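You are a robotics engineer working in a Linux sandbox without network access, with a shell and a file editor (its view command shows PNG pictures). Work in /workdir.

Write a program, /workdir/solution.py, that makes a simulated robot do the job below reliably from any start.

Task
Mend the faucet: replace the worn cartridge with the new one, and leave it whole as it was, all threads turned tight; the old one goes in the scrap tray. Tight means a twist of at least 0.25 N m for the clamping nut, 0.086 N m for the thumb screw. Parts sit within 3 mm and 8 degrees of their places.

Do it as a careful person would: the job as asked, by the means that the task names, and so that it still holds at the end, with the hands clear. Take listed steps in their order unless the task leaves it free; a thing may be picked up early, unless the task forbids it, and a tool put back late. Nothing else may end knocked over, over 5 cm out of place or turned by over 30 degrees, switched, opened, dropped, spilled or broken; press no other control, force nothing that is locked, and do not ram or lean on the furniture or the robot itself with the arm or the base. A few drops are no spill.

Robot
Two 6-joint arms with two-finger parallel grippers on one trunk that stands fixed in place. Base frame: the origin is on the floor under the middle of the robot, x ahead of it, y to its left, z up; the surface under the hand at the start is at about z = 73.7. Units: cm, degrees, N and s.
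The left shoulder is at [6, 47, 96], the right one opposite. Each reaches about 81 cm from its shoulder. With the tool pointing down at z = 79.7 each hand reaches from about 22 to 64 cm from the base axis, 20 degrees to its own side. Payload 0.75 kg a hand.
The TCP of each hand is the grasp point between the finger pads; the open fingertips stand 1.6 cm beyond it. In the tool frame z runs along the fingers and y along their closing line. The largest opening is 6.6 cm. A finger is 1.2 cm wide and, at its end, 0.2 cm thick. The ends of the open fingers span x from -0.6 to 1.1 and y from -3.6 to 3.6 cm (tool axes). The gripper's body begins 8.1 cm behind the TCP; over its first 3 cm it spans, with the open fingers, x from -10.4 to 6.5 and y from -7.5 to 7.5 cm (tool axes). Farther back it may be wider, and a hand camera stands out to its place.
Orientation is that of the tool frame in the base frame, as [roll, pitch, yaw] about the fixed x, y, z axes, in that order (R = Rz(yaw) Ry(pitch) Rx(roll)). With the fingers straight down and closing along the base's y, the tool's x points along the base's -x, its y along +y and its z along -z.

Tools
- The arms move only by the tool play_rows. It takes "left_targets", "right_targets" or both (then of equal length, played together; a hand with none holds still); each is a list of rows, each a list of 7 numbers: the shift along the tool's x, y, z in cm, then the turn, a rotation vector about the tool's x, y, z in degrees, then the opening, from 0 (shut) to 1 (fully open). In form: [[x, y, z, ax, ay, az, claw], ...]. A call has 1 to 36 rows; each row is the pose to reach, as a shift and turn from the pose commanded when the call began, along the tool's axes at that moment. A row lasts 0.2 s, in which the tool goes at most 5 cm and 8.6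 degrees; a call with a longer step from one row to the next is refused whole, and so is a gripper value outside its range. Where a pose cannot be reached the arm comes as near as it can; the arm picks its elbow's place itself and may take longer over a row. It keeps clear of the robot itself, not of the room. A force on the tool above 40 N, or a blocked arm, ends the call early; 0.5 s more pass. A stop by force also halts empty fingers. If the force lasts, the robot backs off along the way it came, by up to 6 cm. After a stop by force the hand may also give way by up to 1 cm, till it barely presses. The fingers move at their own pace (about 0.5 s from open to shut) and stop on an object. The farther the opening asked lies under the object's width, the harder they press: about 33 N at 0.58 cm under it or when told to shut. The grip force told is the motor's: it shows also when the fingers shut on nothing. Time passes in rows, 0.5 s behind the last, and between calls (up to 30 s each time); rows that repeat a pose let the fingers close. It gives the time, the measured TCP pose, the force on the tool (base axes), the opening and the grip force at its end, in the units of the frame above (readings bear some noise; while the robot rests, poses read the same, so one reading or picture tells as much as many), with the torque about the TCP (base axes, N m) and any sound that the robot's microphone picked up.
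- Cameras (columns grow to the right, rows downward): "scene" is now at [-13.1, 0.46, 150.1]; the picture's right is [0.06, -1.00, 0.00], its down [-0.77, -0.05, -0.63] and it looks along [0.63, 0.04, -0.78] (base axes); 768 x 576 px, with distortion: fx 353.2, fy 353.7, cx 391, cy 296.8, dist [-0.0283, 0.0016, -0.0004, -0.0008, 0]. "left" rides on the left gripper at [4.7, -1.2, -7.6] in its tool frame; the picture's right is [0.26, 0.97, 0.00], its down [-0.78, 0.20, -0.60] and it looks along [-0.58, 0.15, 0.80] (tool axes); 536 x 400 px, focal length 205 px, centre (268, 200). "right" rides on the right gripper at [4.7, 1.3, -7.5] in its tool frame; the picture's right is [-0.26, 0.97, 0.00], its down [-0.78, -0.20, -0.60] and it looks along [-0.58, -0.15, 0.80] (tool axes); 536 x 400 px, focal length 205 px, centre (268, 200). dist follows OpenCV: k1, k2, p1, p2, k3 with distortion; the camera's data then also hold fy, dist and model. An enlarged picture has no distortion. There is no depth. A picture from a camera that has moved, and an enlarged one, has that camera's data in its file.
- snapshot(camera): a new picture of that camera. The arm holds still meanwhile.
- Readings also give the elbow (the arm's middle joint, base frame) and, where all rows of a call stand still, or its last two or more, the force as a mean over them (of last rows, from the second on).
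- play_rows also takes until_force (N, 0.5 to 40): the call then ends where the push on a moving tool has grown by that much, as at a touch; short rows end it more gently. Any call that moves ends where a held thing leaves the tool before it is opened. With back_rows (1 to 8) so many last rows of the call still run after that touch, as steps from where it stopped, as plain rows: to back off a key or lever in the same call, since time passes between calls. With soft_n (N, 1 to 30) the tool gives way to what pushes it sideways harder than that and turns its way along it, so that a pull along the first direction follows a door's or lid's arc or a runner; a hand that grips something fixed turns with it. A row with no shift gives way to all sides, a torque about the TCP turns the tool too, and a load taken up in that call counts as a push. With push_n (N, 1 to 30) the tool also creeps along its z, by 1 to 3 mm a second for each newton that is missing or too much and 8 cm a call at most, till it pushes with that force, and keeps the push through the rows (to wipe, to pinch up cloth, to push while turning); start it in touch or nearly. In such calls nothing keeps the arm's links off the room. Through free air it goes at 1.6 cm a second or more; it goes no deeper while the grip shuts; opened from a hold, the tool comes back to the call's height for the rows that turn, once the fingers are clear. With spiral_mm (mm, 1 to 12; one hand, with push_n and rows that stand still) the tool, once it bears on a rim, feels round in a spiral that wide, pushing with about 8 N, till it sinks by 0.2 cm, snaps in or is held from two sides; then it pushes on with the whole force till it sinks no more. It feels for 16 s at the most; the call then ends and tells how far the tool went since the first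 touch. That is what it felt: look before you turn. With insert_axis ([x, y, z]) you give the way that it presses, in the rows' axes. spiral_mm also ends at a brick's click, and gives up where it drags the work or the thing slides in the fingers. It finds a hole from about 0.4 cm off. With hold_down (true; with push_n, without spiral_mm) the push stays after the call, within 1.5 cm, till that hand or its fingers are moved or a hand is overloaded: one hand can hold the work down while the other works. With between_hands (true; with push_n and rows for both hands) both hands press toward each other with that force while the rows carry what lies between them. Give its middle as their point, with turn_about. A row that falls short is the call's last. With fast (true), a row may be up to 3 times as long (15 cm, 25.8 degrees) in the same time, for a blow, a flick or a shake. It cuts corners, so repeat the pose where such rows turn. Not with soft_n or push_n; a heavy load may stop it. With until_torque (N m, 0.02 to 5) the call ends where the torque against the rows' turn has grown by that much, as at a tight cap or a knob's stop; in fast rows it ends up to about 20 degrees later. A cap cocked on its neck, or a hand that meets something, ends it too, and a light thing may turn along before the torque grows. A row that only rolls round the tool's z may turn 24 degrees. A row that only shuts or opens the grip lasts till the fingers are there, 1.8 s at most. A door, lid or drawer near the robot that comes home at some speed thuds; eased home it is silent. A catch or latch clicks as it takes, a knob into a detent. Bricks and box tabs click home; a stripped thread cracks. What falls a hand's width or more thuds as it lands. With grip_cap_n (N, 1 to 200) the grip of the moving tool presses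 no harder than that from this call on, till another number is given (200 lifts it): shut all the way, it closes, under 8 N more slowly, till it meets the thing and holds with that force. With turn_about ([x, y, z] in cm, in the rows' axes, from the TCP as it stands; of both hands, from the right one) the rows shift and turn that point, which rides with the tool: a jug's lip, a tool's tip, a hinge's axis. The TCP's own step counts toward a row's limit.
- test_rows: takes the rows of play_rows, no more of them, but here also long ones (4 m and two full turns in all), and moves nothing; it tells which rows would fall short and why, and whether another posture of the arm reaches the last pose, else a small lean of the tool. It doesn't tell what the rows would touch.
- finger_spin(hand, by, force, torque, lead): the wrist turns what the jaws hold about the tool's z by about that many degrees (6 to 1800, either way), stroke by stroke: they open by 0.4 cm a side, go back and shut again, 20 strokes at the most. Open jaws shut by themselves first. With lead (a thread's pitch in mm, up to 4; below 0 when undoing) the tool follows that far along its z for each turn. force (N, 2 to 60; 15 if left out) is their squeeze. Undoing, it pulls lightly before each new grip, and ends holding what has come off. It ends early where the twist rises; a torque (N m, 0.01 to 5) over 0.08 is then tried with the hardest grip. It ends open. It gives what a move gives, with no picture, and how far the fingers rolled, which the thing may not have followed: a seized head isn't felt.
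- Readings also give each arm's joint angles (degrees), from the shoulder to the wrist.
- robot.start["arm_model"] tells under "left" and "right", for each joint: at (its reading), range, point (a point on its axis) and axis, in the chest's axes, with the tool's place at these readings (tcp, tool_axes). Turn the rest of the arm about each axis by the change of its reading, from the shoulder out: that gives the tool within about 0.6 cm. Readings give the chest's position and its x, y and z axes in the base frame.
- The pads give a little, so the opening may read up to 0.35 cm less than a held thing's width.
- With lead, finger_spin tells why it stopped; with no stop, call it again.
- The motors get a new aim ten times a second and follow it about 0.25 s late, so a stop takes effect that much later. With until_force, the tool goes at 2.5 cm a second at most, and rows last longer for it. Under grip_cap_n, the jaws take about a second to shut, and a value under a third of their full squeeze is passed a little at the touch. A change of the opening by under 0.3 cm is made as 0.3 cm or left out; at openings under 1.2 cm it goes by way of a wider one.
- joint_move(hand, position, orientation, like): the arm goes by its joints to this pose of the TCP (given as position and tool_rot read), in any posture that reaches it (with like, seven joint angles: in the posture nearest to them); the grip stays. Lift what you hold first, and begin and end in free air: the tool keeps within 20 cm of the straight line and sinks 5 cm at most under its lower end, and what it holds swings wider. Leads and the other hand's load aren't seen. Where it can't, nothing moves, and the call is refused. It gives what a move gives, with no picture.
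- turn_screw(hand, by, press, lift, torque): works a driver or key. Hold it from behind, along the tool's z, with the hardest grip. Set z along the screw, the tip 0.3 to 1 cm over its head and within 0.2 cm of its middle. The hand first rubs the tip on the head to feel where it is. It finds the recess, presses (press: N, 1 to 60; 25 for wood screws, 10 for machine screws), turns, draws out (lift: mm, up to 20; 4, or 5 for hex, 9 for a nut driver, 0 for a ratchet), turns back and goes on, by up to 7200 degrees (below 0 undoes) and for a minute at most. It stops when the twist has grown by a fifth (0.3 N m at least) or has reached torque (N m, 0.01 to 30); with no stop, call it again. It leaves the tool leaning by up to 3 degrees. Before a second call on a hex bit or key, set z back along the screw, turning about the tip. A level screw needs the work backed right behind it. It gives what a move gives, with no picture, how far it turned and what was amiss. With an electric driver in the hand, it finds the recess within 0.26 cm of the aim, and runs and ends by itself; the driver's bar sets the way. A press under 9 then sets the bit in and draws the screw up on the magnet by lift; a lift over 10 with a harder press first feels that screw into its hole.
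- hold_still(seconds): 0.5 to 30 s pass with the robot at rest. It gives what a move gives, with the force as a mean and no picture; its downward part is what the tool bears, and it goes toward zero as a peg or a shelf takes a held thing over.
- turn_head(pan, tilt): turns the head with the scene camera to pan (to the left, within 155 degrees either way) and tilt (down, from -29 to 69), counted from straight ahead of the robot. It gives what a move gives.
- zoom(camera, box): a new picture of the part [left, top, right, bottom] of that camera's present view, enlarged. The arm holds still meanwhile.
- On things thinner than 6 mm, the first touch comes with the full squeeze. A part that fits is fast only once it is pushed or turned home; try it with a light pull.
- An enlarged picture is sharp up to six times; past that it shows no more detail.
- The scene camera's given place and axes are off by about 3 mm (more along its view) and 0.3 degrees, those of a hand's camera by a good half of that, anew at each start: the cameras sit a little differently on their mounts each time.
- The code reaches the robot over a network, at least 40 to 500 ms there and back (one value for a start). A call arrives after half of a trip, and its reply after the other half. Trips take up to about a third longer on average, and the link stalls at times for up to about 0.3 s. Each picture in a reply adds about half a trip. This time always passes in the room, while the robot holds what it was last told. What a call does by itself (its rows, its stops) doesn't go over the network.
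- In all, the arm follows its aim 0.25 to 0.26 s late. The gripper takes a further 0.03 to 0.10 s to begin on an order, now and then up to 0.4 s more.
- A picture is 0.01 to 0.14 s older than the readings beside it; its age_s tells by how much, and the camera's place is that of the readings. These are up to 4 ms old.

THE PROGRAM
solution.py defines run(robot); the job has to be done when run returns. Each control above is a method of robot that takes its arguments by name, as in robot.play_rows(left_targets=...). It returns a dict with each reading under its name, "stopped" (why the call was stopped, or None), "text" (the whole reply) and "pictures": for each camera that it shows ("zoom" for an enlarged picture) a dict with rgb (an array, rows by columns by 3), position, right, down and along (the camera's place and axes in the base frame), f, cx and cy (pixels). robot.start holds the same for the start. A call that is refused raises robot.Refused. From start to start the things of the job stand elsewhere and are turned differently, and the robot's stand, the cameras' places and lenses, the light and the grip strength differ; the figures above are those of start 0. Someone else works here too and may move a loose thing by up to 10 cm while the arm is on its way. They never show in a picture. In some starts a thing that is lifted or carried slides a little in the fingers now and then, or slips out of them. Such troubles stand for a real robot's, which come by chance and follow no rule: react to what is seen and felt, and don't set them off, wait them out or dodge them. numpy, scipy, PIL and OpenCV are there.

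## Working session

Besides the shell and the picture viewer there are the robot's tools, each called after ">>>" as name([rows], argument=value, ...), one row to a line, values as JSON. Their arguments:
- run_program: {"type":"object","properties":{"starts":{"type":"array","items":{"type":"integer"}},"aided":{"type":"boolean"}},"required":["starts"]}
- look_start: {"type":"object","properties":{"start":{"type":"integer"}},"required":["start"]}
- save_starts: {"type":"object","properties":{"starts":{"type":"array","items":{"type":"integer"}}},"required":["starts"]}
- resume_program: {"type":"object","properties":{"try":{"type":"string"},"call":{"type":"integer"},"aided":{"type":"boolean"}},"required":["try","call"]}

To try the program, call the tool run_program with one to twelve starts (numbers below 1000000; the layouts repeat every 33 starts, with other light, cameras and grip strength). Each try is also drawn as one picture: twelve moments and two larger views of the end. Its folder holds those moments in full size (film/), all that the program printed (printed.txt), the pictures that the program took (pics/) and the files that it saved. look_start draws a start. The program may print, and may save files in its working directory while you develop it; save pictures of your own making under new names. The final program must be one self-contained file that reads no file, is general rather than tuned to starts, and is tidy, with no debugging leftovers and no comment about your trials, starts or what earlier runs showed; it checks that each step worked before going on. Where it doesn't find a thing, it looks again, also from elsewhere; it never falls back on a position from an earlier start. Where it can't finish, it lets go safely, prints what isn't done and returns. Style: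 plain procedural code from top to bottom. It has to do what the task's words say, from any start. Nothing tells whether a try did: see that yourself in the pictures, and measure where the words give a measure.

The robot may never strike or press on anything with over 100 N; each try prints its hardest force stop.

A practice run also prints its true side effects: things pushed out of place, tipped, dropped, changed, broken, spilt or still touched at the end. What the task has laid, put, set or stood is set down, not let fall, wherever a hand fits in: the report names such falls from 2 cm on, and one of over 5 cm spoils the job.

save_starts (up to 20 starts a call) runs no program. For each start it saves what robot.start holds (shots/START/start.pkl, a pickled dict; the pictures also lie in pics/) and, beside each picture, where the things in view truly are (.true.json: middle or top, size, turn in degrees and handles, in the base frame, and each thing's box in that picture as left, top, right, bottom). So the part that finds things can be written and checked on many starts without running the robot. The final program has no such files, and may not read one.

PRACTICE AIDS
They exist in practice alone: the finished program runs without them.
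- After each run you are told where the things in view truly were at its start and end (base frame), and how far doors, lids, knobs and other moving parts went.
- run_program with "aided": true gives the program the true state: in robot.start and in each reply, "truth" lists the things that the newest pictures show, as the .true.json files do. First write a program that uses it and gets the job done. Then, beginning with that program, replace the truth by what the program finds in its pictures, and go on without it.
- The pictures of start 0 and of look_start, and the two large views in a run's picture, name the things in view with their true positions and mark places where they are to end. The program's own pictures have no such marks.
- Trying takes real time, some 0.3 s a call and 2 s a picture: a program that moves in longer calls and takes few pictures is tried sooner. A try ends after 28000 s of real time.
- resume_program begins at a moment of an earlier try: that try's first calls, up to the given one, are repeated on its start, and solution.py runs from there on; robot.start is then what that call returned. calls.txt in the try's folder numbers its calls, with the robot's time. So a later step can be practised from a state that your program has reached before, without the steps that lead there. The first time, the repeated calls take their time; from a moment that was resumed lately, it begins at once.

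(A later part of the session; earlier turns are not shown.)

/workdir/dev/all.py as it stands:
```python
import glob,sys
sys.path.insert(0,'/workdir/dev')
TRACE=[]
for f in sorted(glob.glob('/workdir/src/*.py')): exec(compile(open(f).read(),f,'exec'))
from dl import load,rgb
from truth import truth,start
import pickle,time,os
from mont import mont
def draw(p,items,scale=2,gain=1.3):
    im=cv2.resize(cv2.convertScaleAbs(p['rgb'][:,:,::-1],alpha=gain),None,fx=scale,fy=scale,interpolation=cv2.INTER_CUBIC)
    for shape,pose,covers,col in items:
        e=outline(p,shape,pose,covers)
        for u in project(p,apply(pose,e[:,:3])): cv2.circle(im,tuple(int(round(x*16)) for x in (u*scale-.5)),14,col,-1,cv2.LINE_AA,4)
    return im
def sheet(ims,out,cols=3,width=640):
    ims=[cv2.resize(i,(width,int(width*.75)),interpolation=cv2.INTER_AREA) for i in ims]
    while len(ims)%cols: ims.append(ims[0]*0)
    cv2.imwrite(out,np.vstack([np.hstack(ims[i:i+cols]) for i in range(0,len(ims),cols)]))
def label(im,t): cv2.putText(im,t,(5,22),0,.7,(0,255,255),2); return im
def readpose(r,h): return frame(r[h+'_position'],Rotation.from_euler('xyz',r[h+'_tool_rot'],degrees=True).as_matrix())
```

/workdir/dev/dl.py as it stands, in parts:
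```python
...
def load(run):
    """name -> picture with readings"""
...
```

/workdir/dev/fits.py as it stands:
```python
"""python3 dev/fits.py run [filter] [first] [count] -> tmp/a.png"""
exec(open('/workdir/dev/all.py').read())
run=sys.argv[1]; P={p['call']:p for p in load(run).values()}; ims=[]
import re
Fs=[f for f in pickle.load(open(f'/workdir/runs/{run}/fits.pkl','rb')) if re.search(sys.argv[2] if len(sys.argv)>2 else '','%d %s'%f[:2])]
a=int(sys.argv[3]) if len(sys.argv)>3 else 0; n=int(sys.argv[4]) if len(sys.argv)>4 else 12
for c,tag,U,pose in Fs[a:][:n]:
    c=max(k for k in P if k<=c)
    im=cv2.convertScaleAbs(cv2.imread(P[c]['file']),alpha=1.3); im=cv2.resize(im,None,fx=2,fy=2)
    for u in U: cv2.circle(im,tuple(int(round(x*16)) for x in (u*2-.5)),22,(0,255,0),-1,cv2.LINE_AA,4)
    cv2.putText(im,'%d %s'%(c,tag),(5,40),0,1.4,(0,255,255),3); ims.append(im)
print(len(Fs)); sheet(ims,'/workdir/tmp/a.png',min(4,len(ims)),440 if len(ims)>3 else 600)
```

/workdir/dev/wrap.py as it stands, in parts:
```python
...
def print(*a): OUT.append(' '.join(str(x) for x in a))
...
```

>>> run_program(starts=[1,7,12,16,25,29,31], aided=true)

```text
start 1: the program ran to its end; ended at 1121 s after 760 calls; force stops 2, the hardest at 60 N; side effects: tp shroud on the floor; picture: runs/055_start1/film.png
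truly, at the start (base frame, cm): new cartridge middle [30.9, -7.0, 77.4], turned 45.0 degrees; faucet lever middle [35.3, 15.8, 92.8], turned -90.0 degrees; dome shroud middle [38.6, 15.8, 89.3], turned -90.0 degrees; thumb screw middle [38.6, 15.8, 93.8], turned -90.0 degrees; scrap top [36.5, -16.2, 74.5], turned 0.0 degrees; scrap tray middle [36.5, -16.2, 75.5], turned 0.0 degrees; drilled block middle [23.8, 35.9, 75.2], turned -90.0 degrees; leaflet middle [62.1, 6.1, 87.4], turned -93.0 degrees
truly, at the end (base frame, cm): new cartridge middle [38.7, 15.8, 90.0], turned 89.0 degrees; faucet lever middle [33.1, 37.2, 75.7], turned -51.0 degrees; clamping nut middle [38.6, 15.8, 89.0], turned 33.0 degrees; thumb screw middle [45.3, 36.3, 75.0], turned 108.0 degrees; worn cartridge middle [37.1, -16.5, 77.8], turned -149.0 degrees; scrap top [36.5, -16.2, 74.5], turned 0.0 degrees; drilled block middle [23.8, 35.9, 75.2], turned -90.0 degrees; dehumidifier switch middle [45.7, -45.2, 73.3], turned to -0.0 degrees (shut 0.0, open 50.0)
truly, parts that move: dehumidifier switch turns from 0 (shut) to 50 (open) degrees: -0 at the start, -0 to -0 on the way, -0 at the end
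DROP dome [40. 17. 98.] -> [38.6, 15.8, 89.4] 0
[117] MISHAP the dome slipped out of the fingers
DROP new cartridge [39. 10. 98.] -> [29.5, -2.3, 75.6] 90
[242] MISHAP the new cartridge slipped out of the fingers
[274] MISHAP the new cartridge had fallen over
[300] MISHAP the new cartridge had fallen over
DROP dome [40. 17. 98.] -> [119.9, 53.1, 3.0] 98
[463] MISHAP the dome slipped out of the fingers
[478] MISHAP the dome lies out of reach
[499] MISHAP the dome is no longer where it was
[513] MISHAP the dome lies out of reach
[526] MISHAP the dome lies out of reach
[544] MISHAP the dome is no longer where it was
[573] MISHAP the dome is no longer where it was
[609] MISHAP the dome is no longer where it was
[659] MISHAP the arm met something on its way
[661] MISHAP the dome slipped out of the fingers
[677] MISHAP the dome is no longer where it was
[725] MISHAP the dome slipped out of the fingers
[756] MISHAP the dome lies otherwise than it seemed
[759] MISHAP the dome is no longer where it was
STUCK too many tries failed
calls 760 pictures 282 real 1050 s

start 7: the program ran to its end; ended at 1607 s after 924 calls; force stops 0; side effects: none; picture: runs/055_start7/film.png
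truly, at the start (base frame, cm): new cartridge middle [34.1, 4.7, 76.6], turned 155.0 degrees; faucet lever middle [34.9, 18.9, 92.1], turned -87.0 degrees; dome shroud middle [38.2, 19.1, 88.5], turned -87.0 degrees; thumb screw middle [38.2, 19.1, 93.1], turned -87.0 degrees; scrap top [37.8, -13.0, 73.7], turned 3.0 degrees; scrap tray middle [37.8, -13.0, 74.7], turned 3.0 degrees; drilled block middle [22.3, 38.3, 74.4], turned -87.0 degrees; leaflet middle [64.5, -2.3, 86.6], turned -85.0 degrees
truly, at the end (base frame, cm): new cartridge middle [38.3, 19.0, 89.2], turned -89.0 degrees; faucet lever middle [34.9, 18.9, 91.9], turned -89.0 degrees; clamping nut middle [38.2, 19.1, 88.3], turned 95.0 degrees; dome shroud middle [38.2, 19.1, 88.5], turned -85.0 degrees; thumb screw middle [30.1, -0.9, 74.6], turned 96.0 degrees; worn cartridge middle [38.1, -12.6, 77.0], turned 42.0 degrees; scrap top [37.8, -13.1, 73.7], turned 2.0 degrees; drilled block middle [21.7, 38.3, 74.4], turned -89.0 degrees
truly, parts that move: dehumidifier switch turns from 0 (shut) to 50 (open) degrees: -0 at the start, -0 to -0 on the way, -0 at the end
DROP screw [37. 19. 98.] -> [38.1, 19.3, 93.6] 14
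[76] MISHAP the screw slipped out of the fingers
DROP lever [44. 26. 93.] -> [52.7, 36.5, 74.9] 0
[129] MISHAP the lever slipped out of the fingers
DROP dome [35. 45. 84.] -> [40.4, 39.2, 75.1] 0
[169] MISHAP the dome slipped out of the fingers
DROP worn cartridge [39. -8. 88.] -> [39.1, -3.2, 74.8] 90
[278] MISHAP the worn cartridge slipped out of the fingers
[303] MISHAP the worn cartridge slipped out of the fingers
[333] MISHAP the new cartridge is no longer where it was
DROP new cartridge [38. 19. 95.] -> [37.5, 19.1, 90.5] 16
[359] MISHAP the new cartridge slipped out of the fingers
DROP dome [39. 32. 86.] -> [27.3, 35.7, 75.1] 180
[507] MISHAP the dome slipped out of the fingers
[534] MISHAP the dome had fallen over
[559] MISHAP the dome had fallen over
DROP lever [42. 24. 95.] -> [44.0, 24.0, 81.2] 0
[614] MISHAP the lever slipped out of the fingers
[657] MISHAP the screw is no longer where it was
STUCK too many tries failed
calls 924 pictures 203 real 1336 s

start 12: the program ran to its end; ended at 1501 s after 787 calls; force stops 0; side effects: tp holder was pushed out of place; picture: runs/055_start12/film.png
truly, at the start (base frame, cm): new cartridge middle [47.5, -0.9, 78.0], turned -134.0 degrees; faucet lever middle [44.9, 19.4, 93.5], turned -92.0 degrees; dome shroud middle [48.2, 19.3, 89.9], turned -92.0 degrees; thumb screw middle [48.2, 19.3, 94.5], turned -92.0 degrees; scrap top [45.2, -12.6, 75.1], turned -2.0 degrees; scrap tray middle [45.2, -12.6, 76.1], turned -2.0 degrees; drilled block middle [33.8, 39.8, 75.8], turned -92.0 degrees
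truly, at the end (base frame, cm): faucet lever middle [44.8, 19.4, 93.5], turned -92.0 degrees; dome shroud middle [48.2, 19.3, 89.9], turned -92.0 degrees; thumb screw middle [48.2, 19.3, 94.5], turned 88.0 degrees; worn cartridge middle [45.6, -12.8, 78.4], turned -103.0 degrees; scrap top [45.2, -12.6, 75.1], turned -2.0 degrees; drilled block middle [30.2, 39.5, 75.8], turned -27.0 degrees
truly, parts that move: dehumidifier switch turns from 0 (shut) to 50 (open) degrees: -0 at the start, -0 to -0 on the way, -0 at the end
DROP screw [50. 41. 86.] -> [53.7, 38.8, 75.6] 90
[75] MISHAP the screw slipped out of the fingers
[94] MISHAP the screw slipped out of the fingers
DROP lever [57. 41. 85.] -> [48.6, 40.8, 76.3] 90
[136] MISHAP the lever slipped out of the fingers
[164] MISHAP the lever had fallen over
DROP lever [48. 19. 98.] -> [37.1, 50.5, 76.0] 176
[523] MISHAP the lever slipped out of the fingers
[552] MISHAP the lever had fallen over
[560] MISHAP the lever lies otherwise than it seemed
[584] MISHAP the lever had fallen over
[611] MISHAP the lever had fallen over
[630] MISHAP the lever slipped out of the fingers
DROP screw [ 49.  23. 100.] -> [43.8, 62.7, 75.6] 90
[680] MISHAP the screw slipped out of the fingers
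calls 787 pictures 162 real 1255 s

start 16: the program ran to its end; ended at 642 s after 531 calls; force stops 0; side effects: none; picture: runs/055_start16/film.png
truly, at the start (base frame, cm): new cartridge middle [31.7, 16.3, 76.9], turned 18.0 degrees; faucet lever middle [42.5, 16.4, 92.4], turned -101.0 degrees; dome shroud middle [45.8, 15.7, 88.8], turned -101.0 degrees; thumb screw middle [45.8, 15.7, 93.3], turned -101.0 degrees; scrap top [46.5, -4.7, 74.0], turned -77.0 degrees; drilled block middle [34.9, 38.3, 74.7], turned -101.0 degrees; scrap tray middle [46.5, -4.7, 75.0], turned -77.0 degrees
truly, at the end (base frame, cm): new cartridge middle [31.7, 16.3, 76.9], turned 18.0 degrees; faucet lever middle [55.6, 35.8, 74.6], turned -82.0 degrees; clamping nut middle [45.8, 15.7, 88.6], turned -101.0 degrees; dome shroud middle [49.8, 34.9, 75.9], turned 43.0 degrees; thumb screw middle [47.2, 42.2, 74.5], turned -74.0 degrees; worn cartridge middle [45.8, 15.7, 89.5], turned -101.0 degrees; scrap top [46.5, -4.7, 74.0], turned -77.0 degrees; drilled block middle [34.9, 38.3, 74.7], turned -101.0 degrees; humidity dial middle [37.3, -68.2, 72.6], turned to 0.0 degrees (shut 0.0, open 180.0)
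truly, parts that move: dehumidifier switch turns from 0 (shut) to 50 (open) degrees: -0 at the start, -0 to -0 on the way, -0 at the end; humidity dial turns from 0 (shut) to 180 (open) degrees: 0 at the start, 0 to 0 on the way, 0 at the end
DROP screw [50. 39. 79.] -> [54.8, 39.7, 74.5] 90
[74] MISHAP the screw slipped out of the fingers
[85] MISHAP the screw is no longer where it was
DROP dome [49. 30. 85.] -> [50.2, 35.5, 76.0] 163
[144] MISHAP the dome slipped out of the fingers
[160] MISHAP the dome is no longer where it was
[205] MISHAP the dome lies out of reach
[228] MISHAP the dome lies out of reach
[270] MISHAP the dome is no longer where it was
[308] MISHAP the dome is no longer where it was
[351] MISHAP the dome is no longer where it was
[413] MISHAP the fingers didn't get hold of the dome
[416] MISHAP the dome is no longer where it was
[487] MISHAP the fingers didn't get hold of the dome
[499] MISHAP the fingers didn't get hold of the dome
[510] MISHAP the fingers didn't get hold of the dome
[522] MISHAP the fingers didn't get hold of the dome
[530] MISHAP the dome is no longer where it was
STUCK too many tries failed
calls 531 pictures 309 real 692 s

start 25: the program ran to its end; ended at 870 s after 478 calls; force stops 0; side effects: none; picture: runs/055_start25/film.png
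truly, at the start (base frame, cm): new cartridge middle [22.5, 9.4, 76.8], turned -124.0 degrees; faucet lever middle [36.2, 16.9, 92.3], turned -91.0 degrees; dome shroud middle [39.6, 16.8, 88.7], turned -91.0 degrees; thumb screw middle [39.6, 16.8, 93.3], turned -91.0 degrees; scrap top [37.1, -15.1, 73.9], turned -1.0 degrees; scrap tray middle [37.1, -15.1, 74.9], turned -1.0 degrees; drilled block middle [24.9, 37.1, 74.6], turned -91.0 degrees; leaflet middle [63.4, -4.2, 86.8], turned -90.0 degrees
truly, at the end (base frame, cm): new cartridge middle [64.4, 29.0, 75.0], turned -18.0 degrees; faucet lever middle [55.5, 35.9, 75.1], turned 47.0 degrees; clamping nut middle [48.2, 48.8, 74.8], turned 136.0 degrees; dome shroud middle [36.3, 45.7, 75.3], turned -34.0 degrees; thumb screw middle [42.6, 38.4, 74.4], turned 105.0 degrees; worn cartridge middle [37.5, -15.8, 77.2], turned -61.0 degrees; scrap top [37.0, -15.9, 73.9], turned 0.0 degrees; drilled block middle [24.9, 37.1, 74.6], turned -91.0 degrees; dehumidifier switch middle [46.0, -44.3, 72.8], turned to -0.0 degrees (shut 0.0, open 50.0)
truly, parts that move: dehumidifier switch turns from 0 (shut) to 50 (open) degrees: -0 at the start, -0 to -0 on the way, -0 at the end
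DROP screw [44. 39. 76.] -> [42.6, 38.4, 74.4] 90
DROP lever [45. 22. 96.] -> [37.8, 34.7, 75.1] 0
[105] MISHAP the lever slipped out of the fingers
DROP dome [40. 17. 94.] -> [39.6, 16.8, 88.8] 0
[145] MISHAP the dome slipped out of the fingers
DROP new cartridge [39. 16. 97.] -> [30.8, -2.3, 75.0] 105
[273] MISHAP the new cartridge slipped out of the fingers
[307] MISHAP the new cartridge had fallen over
[315] MISHAP the new cartridge lies otherwise than it seemed
[322] MISHAP the new cartridge lies otherwise than it seemed
[342] MISHAP the new cartridge had fallen over
[350] MISHAP the new cartridge lies otherwise than it seemed
[373] MISHAP the new cartridge had fallen over
[386] MISHAP the new cartridge lies otherwise than it seemed
[408] MISHAP the new cartridge had fallen over
[417] MISHAP the new cartridge lies otherwise than it seemed
[437] MISHAP the new cartridge had fallen over
[450] MISHAP the new cartridge lies otherwise than it seemed
[457] MISHAP the new cartridge lies otherwise than it seemed
[477] MISHAP the new cartridge had fallen over
STUCK too many tries failed
calls 478 pictures 111 real 702 s

start 29: the program ran to its end; ended at 724 s after 579 calls; force stops 0; side effects: none; picture: runs/055_start29/film.png
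truly, at the start (base frame, cm): new cartridge middle [43.4, -1.6, 77.6], turned -123.0 degrees; faucet lever middle [40.9, 15.1, 93.1], turned -80.0 degrees; dome shroud middle [44.1, 15.6, 89.5], turned -80.0 degrees; thumb screw middle [44.1, 15.6, 94.1], turned -80.0 degrees; scrap top [47.5, -16.2, 74.7], turned 10.0 degrees; drilled block middle [26.0, 32.9, 75.4], turned -80.0 degrees; scrap tray middle [47.5, -16.2, 75.7], turned 10.0 degrees
truly, at the end (base frame, cm): new cartridge middle [43.4, -1.6, 77.6], turned -123.0 degrees; faucet lever middle [40.8, 15.1, 92.9], turned -80.0 degrees; dome shroud middle [44.1, 15.6, 89.5], turned -80.0 degrees; scrap top [47.5, -16.2, 74.7], turned 10.0 degrees; drilled block middle [26.0, 32.9, 75.4], turned -80.0 degrees
truly, parts that move: dehumidifier switch turns from 0 (shut) to 50 (open) degrees: -0 at the start, -0 to -0 on the way, -0 at the end; humidity dial turns from 0 (shut) to 180 (open) degrees: 0 at the start, 0 to 0 on the way, 0 at the end
DROP screw [48. 25. 91.] -> [54.2, 22.4, 75.2] 90
[78] MISHAP the screw slipped out of the fingers
[114] MISHAP the screw lies out of reach
[149] MISHAP the screw lies out of reach
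[211] MISHAP the screw lies out of reach
[243] MISHAP the screw lies out of reach
[302] MISHAP the screw is no longer where it was
[429] MISHAP the screw lies out of reach
STUCK the screw isn't to be found
calls 579 pictures 429 real 758 s

start 31: the program ran to its end; ended at 1167 s after 585 calls; force stops 0; side effects: none; picture: runs/055_start31/film.png
truly, at the start (base frame, cm): new cartridge middle [25.9, 0.2, 77.0], turned 110.0 degrees; faucet lever middle [35.6, 9.9, 92.5], turned -99.0 degrees; dome shroud middle [38.9, 9.3, 88.9], turned -99.0 degrees; thumb screw middle [38.9, 9.3, 93.4], turned -99.0 degrees; scrap top [31.7, -21.9, 74.1], turned -9.0 degrees; drilled block middle [27.4, 31.5, 74.8], turned -99.0 degrees; scrap tray middle [31.7, -21.9, 75.1], turned -9.0 degrees; leaflet middle [62.2, -5.7, 87.0], turned -97.0 degrees
truly, at the end (base frame, cm): faucet lever middle [35.6, 10.0, 92.5], turned -101.0 degrees; dome shroud middle [38.9, 9.3, 88.9], turned -98.0 degrees; thumb screw middle [38.9, 9.3, 93.4], turned -31.0 degrees; worn cartridge middle [32.1, -22.6, 77.4], turned -105.0 degrees; scrap top [31.7, -21.9, 74.1], turned -9.0 degrees; dehumidifier switch middle [36.2, -52.1, 72.9], turned to -0.0 degrees (shut 0.0, open 50.0); drilled block middle [27.4, 31.5, 74.8], turned -99.0 degrees; scrap tray middle [31.7, -21.9, 75.1], turned -9.0 degrees
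truly, parts that move: dehumidifier switch turns from 0 (shut) to 50 (open) degrees: -0 at the start, -0 to -0 on the way, -0 at the end
DROP screw [44. 31. 79.] -> [46.7, 31.2, 74.6] 90
[72] MISHAP the screw slipped out of the fingers
[83] MISHAP the screw is no longer where it was
[98] MISHAP the screw lies otherwise than it seemed
DROP lever [39.  9. 95.] -> [35.6, 10.0, 93.1] 8
[493] MISHAP the screw lies otherwise than it seemed
calls 585 pictures 100 real 969 s
```

```bash
cd /workdir && awk '/checkpoint 6[3-9][0-9] tighten screw/{f=1} f' runs/055_start7/dev.txt | cut -c1-170 | head -64; grep -n "set down screw" -A1 runs/055_start7/dev.txt | head -4
```

```text
== checkpoint 654 tighten screw
   loose screw 0.12 [40.97 39.42 74.5 ] change [ 1.78 -0.06  0.46] [ -0.08  -6.73 -14.65]
Trying again: the screw is no longer where it was
[657] MISHAP the screw is no longer where it was
== checkpoint 657 tighten screw
   spots [(0.3, array([43.  , 39.5 , 73.48])), (0.3, array([43.5 , 40.  , 73.48])), (0.28, array([24.  , 40.  , 73.48])), (0.18, array([28.  , 30.  , 73.48])), (0.1, arra
   match screw 0.73 [43.15 39.74 74.98]
located screw [43.15 39.74 74.98] tilt 178.49531997734584
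     true thumb screw [43.3, 39.9, 74.6] 72.0 180 [73.3, 75.8]
   loose screw 0.61 [43.01 39.97 75.26] change [-0.14  0.23  0.27] [-0.13 -0.64 -6.29]
   loose screw 0.71 [43.11 40.04 74.79] change [ 0.1   0.07 -0.47] [-0.42 -0.89  0.26]
[673] grasp screw t 1157.4 [43.16 39.99 75.12] z [ 0.03 -0.11] yaw -21.0 F [9.1, -2.1, -2.78] T [-0.01, -0.07, 0.09] w 1.65 29.7
   hold screw 0.73 [ 0.1  -0.    0.31] change [ 0.03 -0.03 -0.03] [ 0.45 -0.7   0.1 ]
     true thumb screw [43.2, 39.9, 77.6] 72.0 180 [76.3, 78.8]
   hold screw 0.73 [ 0.1 -0.   0.3] change [ 0.01  0.   -0.01] [-0.68 -0.28 -0.01]
      down 0 0 [-0.14  0.15  0.07] [-6.7, 13.1, 4.9] [30.1, -0.8, 74.7]
      down 0 0 [ 0.04 -0.13 -0.06] [-6.6, 13.4, 12.1] [30.3, -1.0, 74.6]
set down screw [30.04 -1.13 74.74] over -0.058265738091250796 tilt 179.44927418500873
     true thumb screw [30.3, -1.0, 74.6] 90.0 179 [73.3, 75.9]
== checkpoint 684 tighten screw
   loose screw 0.69 [30.35 -1.16 74.95] change [ 0.31 -0.03  0.22] [ 1.04 -0.54 -0.41]
   loose screw 0.75 [30.34 -1.13 74.92] change [-0.01  0.03 -0.03] [ 0.97 -0.33  0.09]
[694] grasp screw t 1219.4 [30.38 -1.01 75.13] z [0.17 0.21] yaw 86.7 F [-3.79, -8.41, 3.74] T [-0.24, 0.18, -0.04] w 1.65 30.7
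   hold screw 0.74 [0.05 0.04 0.23] change [-0.08  0.    0.02] [ 0.35 -0.81 -0.17]
     true thumb screw [30.3, -1.0, 77.6] 90.0 180 [76.3, 78.8]
   hold screw 0.70 [0.06 0.04 0.21] change [ 0.01  0.   -0.02] [ 0.16 -0.03 -0.  ]
      down 0 0 [0.05 0.03 0.15] [-5.0, -10.2, 4.7] [30.0, -0.9, 74.6]
      down 0 0 [0.11 0.16 0.15] [-7.3, -15.9, 12.5] [30.1, -0.8, 74.6]
set down screw [30.11 -0.84 74.95] over 0.15388609272142162 tilt 179.48189066301794
     true thumb screw [30.1, -0.8, 74.6] 96.0 180 [73.3, 75.9]
== checkpoint 704 tighten screw
   loose screw 0.71 [30.14 -0.91 75.06] change [ 0.03 -0.06  0.11] [ 0.97 -0.31 -0.08]
   loose screw 0.78 [30.11 -0.84 74.9 ] change [-0.03  0.07 -0.16] [ 0.88 -0.31  0.09]
[714] grasp screw t 1252.6 [30.06 -0.82 75.19] z [-0.08  0.03] yaw 92.3 F [-6.14, -12.5, 3.34] T [0.15, -0.05, 0.01] w 1.65 30.4
   hold screw 0.70 [0.04 0.04 0.23] change [ 0.03  0.1  -0.06] [-0.2  -0.52 -0.3 ]
     true thumb screw [30.0, -0.8, 77.6] 96.0 179 [76.4, 78.9]
   hold screw 0.71 [0.03 0.04 0.26] change [-0.02 -0.    0.02] [-0.08 -0.29 -0.1 ]
      down 0 0 [0.01 0.14 0.16] [-0.9, -1.5, 4.8] [30.0, -0.8, 74.6]
      down 0 0 [0.09 0.27 0.16] [-6.5, -9.7, 11.5] [30.1, -0.7, 74.6]
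set down screw [30.09 -0.73 74.96] over 0.15712863727999604 tilt 179.4143335627236
     true thumb screw [30.1, -0.7, 74.6] 96.0 180 [73.3, 75.9]
== checkpoint 724 tighten screw
   loose screw 0.68 [30.14 -0.74 75.01] change [ 0.05 -0.01  0.06] [ 1.18 -0.34 -0.1 ]
   loose screw 0.70 [30.09 -0.74 74.95] change [-0.05  0.   -0.06] [ 0.79 -0.06  0.18]
[733] grasp screw t 1285.1 [30.06 -0.72 75.18] z [ 0.14 -0.06] yaw 92.9 F [-4.41, -9.02, 3.94] T [-0.25, 0.21, -0.08] w 1.65 29.7
   hold screw 0.71 [-0.05  0.04  0.22] change [-0.07  0.07 -0.01] [ 0.17 -0.62 -0.37]
     true thumb screw [30.0, -0.6, 77.6] 97.0 180 [76.4, 78.9]
   hold screw 0.72 [-0.06  0.04  0.24] change [-0.01 -0.    0.02] [ 0.25 -0.08  0.04]
      down 0 0 [0.01 0.08 0.12] [-7.2, -13.7, 7.6] [30.0, -0.9, 74.6]
      down 0 0 [0.15 0.28 0.15] [-2.3, -1.8, 13.2] [30.1, -0.6, 74.6]
set down screw [30.15 -0.72 74.95] over 0.14958893924915628 tilt 179.35270025775225
     true thumb screw [30.1, -0.6, 74.6] 97.0 180 [73.3, 75.8]
== checkpoint 743 tighten screw
   loose screw 0.69 [30.17 -0.69 75.04] change [0.02 0.02 0.1 ] [ 1.26 -0.34 -0.07]
   loose screw 0.73 [30.17 -0.63 74.93] change [-0.01  0.06 -0.11] [ 0.87 -0.18  0.17]
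[752] grasp screw t 1316.2 [30.17 -0.56 75.32] z [-0.07  0.25] yaw 93.1 F [1.72, 4.2, 5.11] T [-0.34, 0.05, 0.03] w 1.65 30.1
   hold screw 0.69 [0.1  0.04 0.37] change [ 0.03  0.04 -0.01] [ 0.33 -0.38 -0.19]
     true thumb screw [30.2, -0.3, 77.9] 97.0 179 [76.6, 79.2]
   hold screw 0.70 [0.1  0.04 0.38] change [-0.01 -0.    0.01] [ 0.04 -0.37  0.13]
      down 0 0 [0.2  0.19 0.31] [-0.5, 0.6, 4.2] [30.2, -0.7, 74.8]
      down 0 0 [0.24 0.26 0.12] [-2.7, -6.9, 6.7] [30.2, -0.7, 74.6]
set down screw [30.24 -0.74 74.93] over 0.12495185279584575 tilt 178.86626895684816
     true thumb screw [30.2, -0.7, 74.6] 96.0 180 [73.3, 75.9]
== checkpoint 762 tighten screw
67:set down screw [39.19 39.48 73.98] over -0.3476708916528253 tilt 74.93690512183794
68-     true thumb screw [39.3, 39.6, 74.2] 107.0 90 [73.0, 75.5]
--
417:set down screw [30.04 -1.13 74.74] over -0.058265738091250796 tilt 179.44927418500873
```

```bash
cd /workdir && awk '/checkpoint 273/{f=1} f' runs/055_start25/dev.txt | grep -v "down 0\|spots\|Trying\|checkpoint\|settle" | cut -c1-150 | head -62
```

```text
   seat new cartridge 0.15 [-0.01 -0.02  0.18] [ 0.36 -2.78 -5.5 ] [0.13 0.11 0.11 0.1  0.08 0.08 0.08 0.07 0.07 0.06 0.06 0.05 0.05 0.04 0.04 0.02]
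     true new cartridge [30.8, -2.3, 75.0] -29.0 105 [72.4, 77.6]
   match new cartridge 0.48 [33.26 -4.1  75.1 ]
   match new cartridge 0.26 [38.2  15.23 85.86]
located new cartridge [33.26 -4.1  75.1 ] tilt 95.50425420047091
     true new cartridge [30.8, -2.3, 75.0] -29.0 105 [72.4, 77.6]
   loose new cartridge 0.57 [32.98 -3.99 75.43] change [-0.28  0.11  0.33] [-2.88 -8.97 -1.61]
   loose new cartridge 0.60 [33.02 -3.93 75.41] change [ 0.05  0.06 -0.02] [-1.37  1.91  0.03]
[297] grasp new cartridge t 539.5 [30.55 -2.48 75.81] z [ 19.96 -11.61] yaw -27.9 F [5.0, -13.34, -3.49] T [0.27, -0.01, 0.05] w 2.85 33.3
   hold new cartridge 0.65 [-2.49 -0.03  1.51] change [-0.03  0.07 -0.01] [ 0.34 -0.39 -0.12]
     true new cartridge [30.7, -2.0, 77.9] -30.0 105 [75.3, 80.5]
   hold new cartridge 0.72 [-2.49 -0.03  1.53] change [-0.   -0.    0.02] [0.08 0.35 0.  ]
set down new cartridge [68.   27.36 75.18] over 0.4087389163706092 tilt 91.38084371956677
     true new cartridge [65.1, 28.7, 75.3] -8.0 93 [73.3, 77.2]
[307] MISHAP the new cartridge had fallen over
   match new cartridge 0.49 [67.53 28.14 74.4 ]
located new cartridge [67.53 28.14 74.4 ] tilt 93.38858848647088
     true new cartridge [64.9, 28.8, 75.0] -18.0 105 [72.4, 77.6]
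   loose new cartridge 0.60 [67.62 27.5  75.46] change [ 0.09 -0.65  1.06] [-4.   -9.52 -5.82]
[315] MISHAP the new cartridge lies otherwise than it seemed
   loose new cartridge 0.59 [67.55 27.52 75.5 ] change [-0.07  0.02  0.04] [2.01 0.58 0.19]
   loose new cartridge 0.63 [67.61 27.53 75.55] change [0.06 0.01 0.05] [-1.83 -0.91 -0.18]
[322] MISHAP the new cartridge lies otherwise than it seemed
   loose new cartridge 0.60 [67.57 27.52 75.49] change [-0.04 -0.01 -0.06] [2.23 0.77 0.25]
   loose new cartridge 0.63 [67.61 27.52 75.53] change [ 0.03 -0.    0.04] [-2.09 -0.59 -0.25]
[332] grasp new cartridge t 607.3 [64.65 28.4  75.76] z [25.41 -9.23] yaw -17.6 F [-2.85, 0.43, 1.03] T [-0.03, -0.35, -0.02] w 2.85 32.9
   hold new cartridge 0.72 [-2.56  0.01  1.61] change [ 0.05 -0.08 -0.04] [-0.04 -0.02 -0.62]
     true new cartridge [64.3, 28.9, 76.8] -18.0 104 [74.3, 79.3]
   hold new cartridge 0.72 [-2.56  0.01  1.61] change [-0. -0. -0.] [-0.07 -0.11  0.06]
set down new cartridge [67.68 27.45 75.14] over 0.370389881611743 tilt 90.29989999215915
     true new cartridge [64.8, 28.7, 75.3] 14.0 92 [73.4, 77.2]
[342] MISHAP the new cartridge had fallen over
   match new cartridge 0.58 [66.89 27.96 75.19]
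located new cartridge [66.89 27.96 75.19] tilt 98.29648319035587
     true new cartridge [64.3, 28.9, 75.0] -17.0 105 [72.4, 77.6]
   loose new cartridge 0.60 [67.14 27.71 75.5 ] change [ 0.25 -0.25  0.32] [-2.18 -4.91 -3.16]
[350] MISHAP the new cartridge lies otherwise than it seemed
   loose new cartridge 0.59 [67.14 27.72 75.5 ] change [-0.    0.01 -0.  ] [ 2.22 -0.67  0.49]
   loose new cartridge 0.62 [67.13 27.69 75.54] change [-0.   -0.03  0.05] [-2.2   0.48 -0.47]
[363] grasp new cartridge t 662.2 [64.39 28.55 75.79] z [26.57 -8.5 ] yaw -15.5 F [9.24, -3.1, -3.05] T [-0.11, -0.25, -0.01] w 2.85 33.1
   hold new cartridge 0.71 [-2.34 -0.02  1.59] change [ 0.04  0.04 -0.03] [ 0.04  0.05 -0.2 ]
     true new cartridge [64.2, 28.9, 77.6] -17.0 105 [75.0, 80.2]
   hold new cartridge 0.75 [-2.35 -0.03  1.58] change [-0.   -0.01 -0.01] [-0.02 -0.15  0.06]
set down new cartridge [67.78 27.49 75.16] over 0.3965056926644621 tilt 90.61408108841553
     true new cartridge [64.9, 28.8, 75.3] 4.0 92 [73.4, 77.2]
[373] MISHAP the new cartridge had fallen over
   match new cartridge 0.48 [67.05 28.35 74.36]
   match new cartridge 0.41 [ 27.75 -33.23  74.96]
   match new cartridge 0.62 [66.88 28.06 75.25]
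located new cartridge [66.88 28.06 75.25] tilt 100.4102116834101
     true new cartridge [64.5, 29.0, 75.0] -18.0 105 [72.4, 77.6]
   loose new cartridge 0.57 [67.31 27.64 75.6 ] change [ 0.42 -0.42  0.35] [-1.34 -2.85 -2.24]
[386] MISHAP the new cartridge lies otherwise than it seemed
   loose new cartridge 0.59 [67.26 27.65 75.49] change [-0.04  0.01 -0.11] [ 0.22 -0.15  0.12]
   loose new cartridge 0.62 [67.32 27.68 75.63] change [0.05 0.03 0.15] [-1.88  0.32 -0.4 ]
[398] grasp new cartridge t 722.8 [64.62 28.55 75.86] z [25.96 -9.63] yaw -17.4 F [9.61, -3.3, -1.01] T [0.16, 0.23, -0.11] w 2.85 33.2
   hold new cartridge 0.71 [-2.36 -0.02  1.63] change [ 0.01 -0.04  0.07] [ 0.12 -0.04 -0.16]
     true new cartridge [64.4, 28.9, 77.2] -19.0 105 [74.7, 79.8]
   hold new cartridge 0.73 [-2.36 -0.02  1.63] change [-0.  0. -0.] [ 0.07 -0.1   0.  ]
set down new cartridge [67.77 27.34 75.14] over 0.36850888500134715 tilt 90.7877954944735
     true new cartridge [64.9, 28.6, 75.3] 9.0 92 [73.3, 77.2]
[408] MISHAP the new cartridge had fallen over
```

```bash
cd /workdir && awk '/checkpoint 144/{f=1} f' runs/055_start16/dev.txt | grep -v "down 0\|spots\|Trying\|checkpoint\|settle\|dome 0.[012]\|true" | cut -c1-130 | head -40; python3 dev/fits.py 055_start16 "^1[4-6][0-9] (dome 0.[4-9]|loose)|^1[7-9][0-9] dome 0.[4-9]" 0 8
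```

```text
   match dome 0.50 [49.91 35.78 77.34]
   match dome 0.44 [50.84 36.08 76.64]
   match dome 0.33 [34.58 37.96 77.2 ]
   match dome 0.33 [34.57 40.59 75.43]
   match dome 0.38 [ 53.02 -10.7   78.33]
   match dome 0.66 [22.31 63.43 77.8 ]
located dome [22.31 63.43 77.8 ] tilt 90.05384061100743
[160] MISHAP the dome is no longer where it was
   match dome 0.42 [49.98 35.64 77.46]
   match dome 0.42 [50.97 36.16 76.55]
   match dome 0.32 [34.57 37.95 77.21]
   match dome 0.34 [34.6  40.6  75.39]
   match dome 0.36 [ 53.17 -10.99  78.54]
   match dome 0.31 [ 41.45 -11.81  74.99]
   match dome 0.49 [21.47 62.03 76.98]
   match dome 0.44 [52.1  37.72 75.08]
   match dome 0.37 [33.74 38.25 76.23]
   match dome 0.35 [34.89 41.03 75.16]
   match dome 0.30 [ 44.05 -11.99  76.85]
   match dome 0.36 [51.15 -7.84 74.94]
   match dome 0.42 [48.45 -1.08 74.92]
   match dome 0.43 [ 22.3  -32.24  75.44]
   match dome 0.42 [50.1  35.28 77.34]
   match dome 0.31 [34.79 37.78 76.89]
   match dome 0.31 [35.71 38.42 75.54]
   match dome 0.45 [23.23 62.23 78.55]
   match dome 0.35 [22.1  55.26 75.29]
   match dome 0.44 [38.18 25.72 77.16]
   match dome 0.37 [31.86 15.26 76.22]
   match dome 0.44 [49.27 35.6  78.21]
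   match dome 0.49 [59.94 64.06 77.05]
   match dome 0.48 [70.29 61.24 77.81]
   match dome 0.35 [49.59 35.28 76.76]
   match dome 0.58 [82.39 57.65 78.09]
located dome [82.39 57.65 78.09] tilt 92.40833054082061
[205] MISHAP the dome lies out of reach
   match dome 0.40 [50.12 35.78 77.28]
   match dome 0.37 [33.49 37.79 76.39]
   match dome 0.35 [34.73 40.71 75.17]
   match dome 0.38 [ 52.68 -10.61  78.43]
15
```

View /workdir/tmp/a.png

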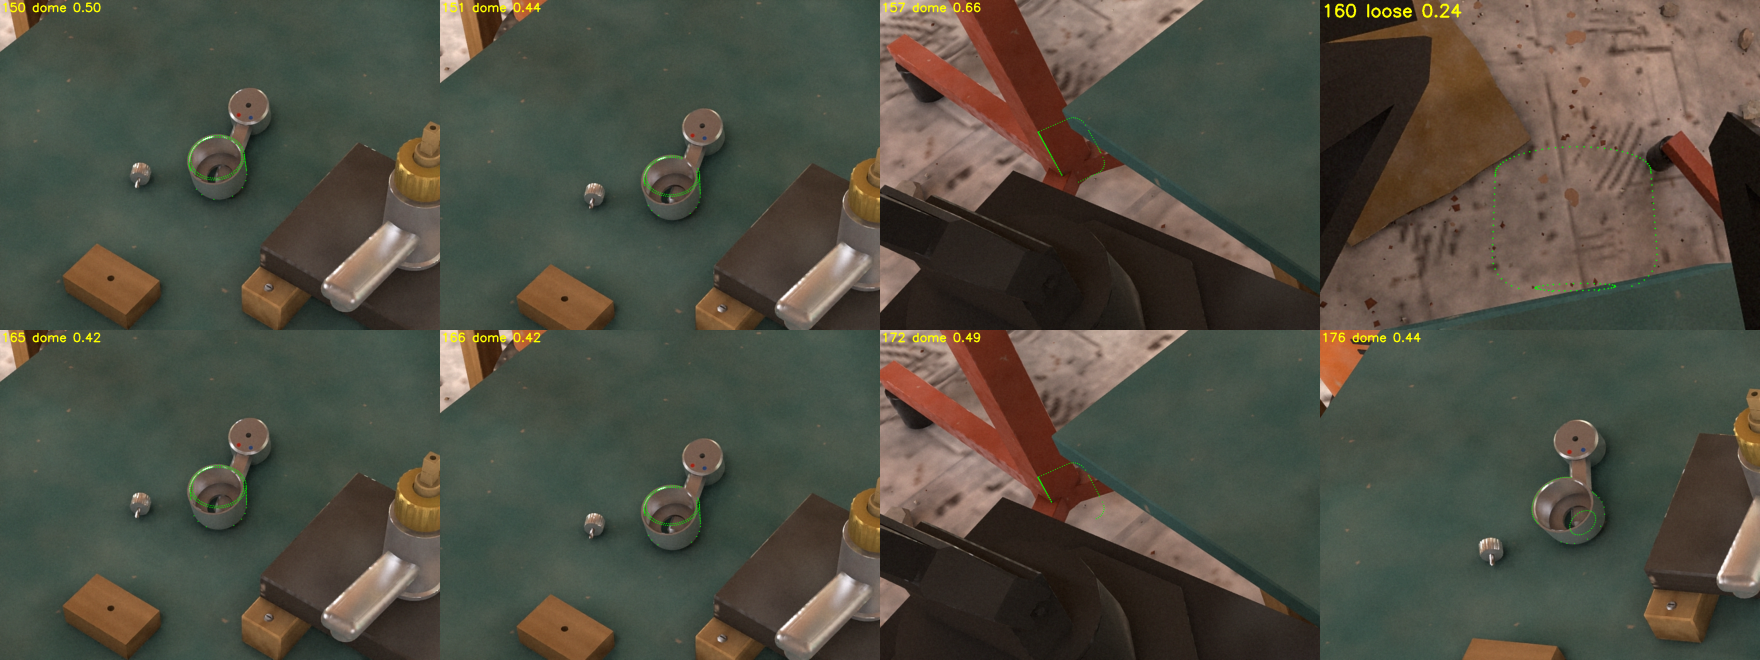

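```bash
cd /workdir && grep -A1 "^located screw" runs/055_start29/dev.txt | grep -v "^--" | cut -c1-100 | head -8; grep "match screw" runs/055_start29/dev.txt | grep "\[5[345]\.[0-9]* *2[123]" | head -12;  echo; grep -B7 "slipped out" runs/055_start12/dev.txt | grep -v "down 0\|spots\|Trying\|checkpoint\|settle" | sed -n '7,14p;28,36p' | cut -c1-170; grep -B9 "\[303\] MISHAP" runs/055_start7/dev.txt | cut -c1-170; python3 - <<'EOF'
import pickle
L=pickle.load(open('/workdir/runs/055_start12/log.pkl','rb')); last=None
for i,l in enumerate(L):
    for t in l[2].get('truth') or []:
        if t['name']=='drilled block' and (t['centre'],t['yaw'])!=last: last=(t['centre'],t['yaw']); print(i+1,l[0],last)
EOF
```

```text
located screw [54.27 22.35 75.47] tilt 90.0004814950997
     true thumb screw [54.2, 22.4, 75.2] -23.0 90 [74.0, 76.5]
located screw [54.31 22.34 75.44] tilt 90.04280460678028
     true thumb screw [54.2, 22.4, 75.2] -23.0 90 [74.0, 76.5]
located screw [54.31 22.33 75.52] tilt 89.74556998596124
     true thumb screw [54.2, 22.4, 75.2] -23.0 90 [74.0, 76.5]
located screw [38.82 10.11 75.88] tilt 86.96837203830499
     true thumb screw [54.2, 22.4, 75.2] -23.0 90 [74.0, 76.5]
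   match screw 0.82 [54.27 22.35 75.47]
   match screw 0.82 [54.31 22.34 75.44]
   match screw 0.77 [54.34 22.32 75.37]
   match screw 0.61 [53.92 22.4  75.95]
   match screw 0.60 [54.36 22.4  75.27]
   match screw 0.78 [54.26 22.36 75.38]
   match screw 0.85 [54.31 22.33 75.52]
   match screw 0.80 [54.31 22.38 75.48]
   match screw 0.62 [54.46 22.39 75.09]
   match screw 0.73 [54.27 22.4  75.34]
   match screw 0.81 [54.33 22.39 75.39]
   match screw 0.61 [54.35 22.42 75.28]

DROP screw [50. 41. 86.] -> [53.7, 38.8, 75.6] 90
[75] MISHAP the screw slipped out of the fingers
--
   match screw 0.67 [54.11 39.36 75.08]
located screw [54.11 39.36 75.08] tilt 89.55517016997906
     true thumb screw [53.7, 38.8, 75.6] -66.0 90 [74.4, 76.9]
   loose screw 0.74 [53.84 39.04 75.46] change [-0.27 -0.32  0.38] [1.99 0.21 6.55]
   loose screw 0.76 [53.81 38.96 75.51] change [-0.04 -0.08  0.05] [-5.02 -2.17  0.02]
   loose lever 0.84 [56.9  41.08 74.61] change [-0.29  0.18 -0.01] [0.45 0.84 0.09]
   loose lever 0.79 [56.93 41.   74.63] change [ 0.   -0.07  0.02] [ 0.17  0.06 -0.  ]
[518] grasp lever t 982.1 [56.79 41.   76.6 ] z [-0.08  0.11] yaw 107.4 F [9.79, -0.94, 1.08] T [-0.11, 0.02, 0.01] w 3.74 32.1
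   hold lever 0.81 [0.06 0.03 1.97] change [0.02 0.16 0.01] [-0.53  0.03 -0.48]
     true faucet lever [59.2, 38.6, 78.2] 51.0 1 [76.6, 79.9]
   [521] play_rows  ['heard: thud, thud']
DROP lever [48. 19. 98.] -> [37.1, 50.5, 76.0] 176
[523] MISHAP the lever slipped out of the fingers
--
located worn cartridge [42.39 -5.01 74.06] tilt 89.98936539403105
     true worn cartridge [39.1, -3.2, 74.8] -121.0 90 [72.5, 77.2]
   sight 0.65 [ 0.15  0.04 -0.48 -1.2  -0.47 -0.23] [ 0.    0.01  0.   -0.07  0.   -0.04]
   sight 0.70 [-0.06 -0.05 -0.04 -0.15  0.16 -0.16] [-0.   -0.    0.   -0.04  0.06 -0.06]
   sight 0.65 [ 0.05  0.06  0.02 -0.02 -0.3  -0.18] [ 0.01  0.01 -0.01  0.   -0.11 -0.06]
   loose worn cartridge 0.64 [41.96 -4.91 75.08] change [-0.43  0.09  1.02] [ 0.63 -2.19 -0.4 ]
   loose worn cartridge 0.67 [41.96 -4.9  75.04] change [-0.    0.01 -0.04] [0.15 1.52 0.2 ]
[302] grasp worn cartridge t 509.3 [39.59 -3.43 76.02] z [14.27 -5.3 ] yaw 147.8 F [-9.14, -14.65, 3.72] T [0.09, -0.06, 0.05] w 2.85 29.9
Trying again: the worn cartridge slipped out of the fingers
[303] MISHAP the worn cartridge slipped out of the fingers
1 joint_move ([33.8, 39.8, 75.8], -92.0)
521 play_rows ([30.2, 39.5, 75.8], -27.0)
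```

```bash
cd /workdir && for n in "new cartridge" nut dome lever screw; do echo "$n: $(cat runs/04[6-9]_*/dev.txt runs/05[013]_*/dev.txt | grep "^   loose $n" | sed "s/   loose $n //" | cut -c1-4 | sort | awk '$1>0.25' | head -30 | tr '\n' ' ') of $(cat runs/04[6-9]_*/dev.txt runs/05[013]_*/dev.txt | grep -c "^   loose $n")"; done; echo false; cat runs/055_start1/dev.txt runs/055_start16/dev.txt | grep "loose dome" | cut -c15-19 | tr '\n' ' '; cat dev/m2.py
```

```text
new cartridge: 0.57 0.58 0.59 0.59 0.60 0.62 0.62 0.63 0.63 0.64 0.64 0.64 0.64 0.64 0.65 0.65 0.66 0.66 0.66 0.67 0.67 0.67 0.67 0.68 0.68 0.68 0.68 0.68 0.69 0.69  of 50
nut: 0.47 0.48 0.56 0.59 0.61 0.62 0.63 0.64 0.64 0.64 0.65 0.67 0.67 0.67 0.68 0.68 0.69 0.69 0.70 0.70 0.70 0.70 0.70 0.70 0.71 0.71 0.71 0.71 0.72 0.73  of 43
dome: 0.67 0.77 0.80 0.82 0.82 0.84 0.85 0.86 0.86 0.86 0.86 0.86 0.86 0.87 0.87 0.87 0.87 0.88 0.88 0.88 0.88 0.88 0.89 0.89 0.89 0.89 0.89 0.89 0.90 0.90  of 42
lever: 0.27 0.41 0.41 0.45 0.52 0.52 0.53 0.56 0.60 0.61 0.64 0.65 0.66 0.66 0.67 0.67 0.68 0.69 0.70 0.70 0.70 0.70 0.70 0.70 0.70 0.70 0.71 0.72 0.73 0.73  of 61
screw: 0.29 0.31 0.31 0.33 0.34 0.34 0.35 0.35 0.39 0.40 0.41 0.41 0.42 0.43 0.43 0.45 0.45 0.47 0.49 0.51 0.51 0.51 0.52 0.52 0.52 0.52 0.52 0.53 0.53 0.53  of 207
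false
0.87  0.86  0.19  0.17  0.28  0.00  0.49  0.46  0.20  0.48  0.44  0.39  0.28  0.24  0.19  0.34  0.18  0.78  0.78  0.30  0.37  0.39  0.76  0.39  0.80  0.47  0.80  0.46  0.81  0.25  exec(open('/workdir/dev/all.py').read())
import builtins
print=lambda *a:None
def keep(*a):pass
M=pickle.load(open('tmp/matches.pkl','rb')); ims=[]; seen=set(); n=0; t0=time.time()
for run,c,name,p,pose0,t,job,s0 in M:
    key=(run[4:],name,tuple(t['centre']))
    if key in seen or (name=='new cartridge' and t['tilt']<20 and n%5) or job.faucet is None: n+=name=='new cartridge'; continue
    if len(sys.argv)>1 and name not in sys.argv[1:]: continue
    seen.add(key); n+=name=='new cartridge'
    p=rgb(dict(p)); close_up=lambda *a:p
    job.screw_in_lever=False
    if isinstance(job.mounted,list): job.mounted=dict.fromkeys(job.mounted,0.)
    job.mounted.pop(name,None); job.leaflet=getattr(job,'leaflet',None); job.screw_in_lever=getattr(job,'screw_in_lever',False)
    view=SimpleNamespace(name='scene',picture=p,camera=camera_pose(p),whole=None)
    place=np.r_[apply(pose0,UP*1.5)[:2],t['foot_top_z'][0]]
    if place[2]>job.faucet[2,3]+8: continue
    pose,s=match_part(job,view,name,resting_poses(name,place))
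    P=apply(pose,np.vstack([q['corners'] for q in SHAPE[name]])); mid=(P.min(0)+P.max(0))/2
    bad=abs(tilt_of(pose)-t['tilt'])>25 or length((mid-t['centre'])[:2])>1.5
    if bad or s<0.5:
        builtins.print(run,c,name,'old %.2f tilt %d'%(s0,tilt_of(pose0)),'new %.2f tilt %d'%(s,tilt_of(pose)),'true',t['tilt'],mid-t['centre'],'BAD'*int(bad))
        ims.append(label(draw(p,[(SHAPE[name],inverse(view.camera)@pose,covers_in(job,view),(0,255,0))],1),'%s %d %.2f'%(run,c,s)))
builtins.print(len(seen),time.time()-t0)
if ims: sheet(ims[:20],'tmp/a.png',5,380)
```

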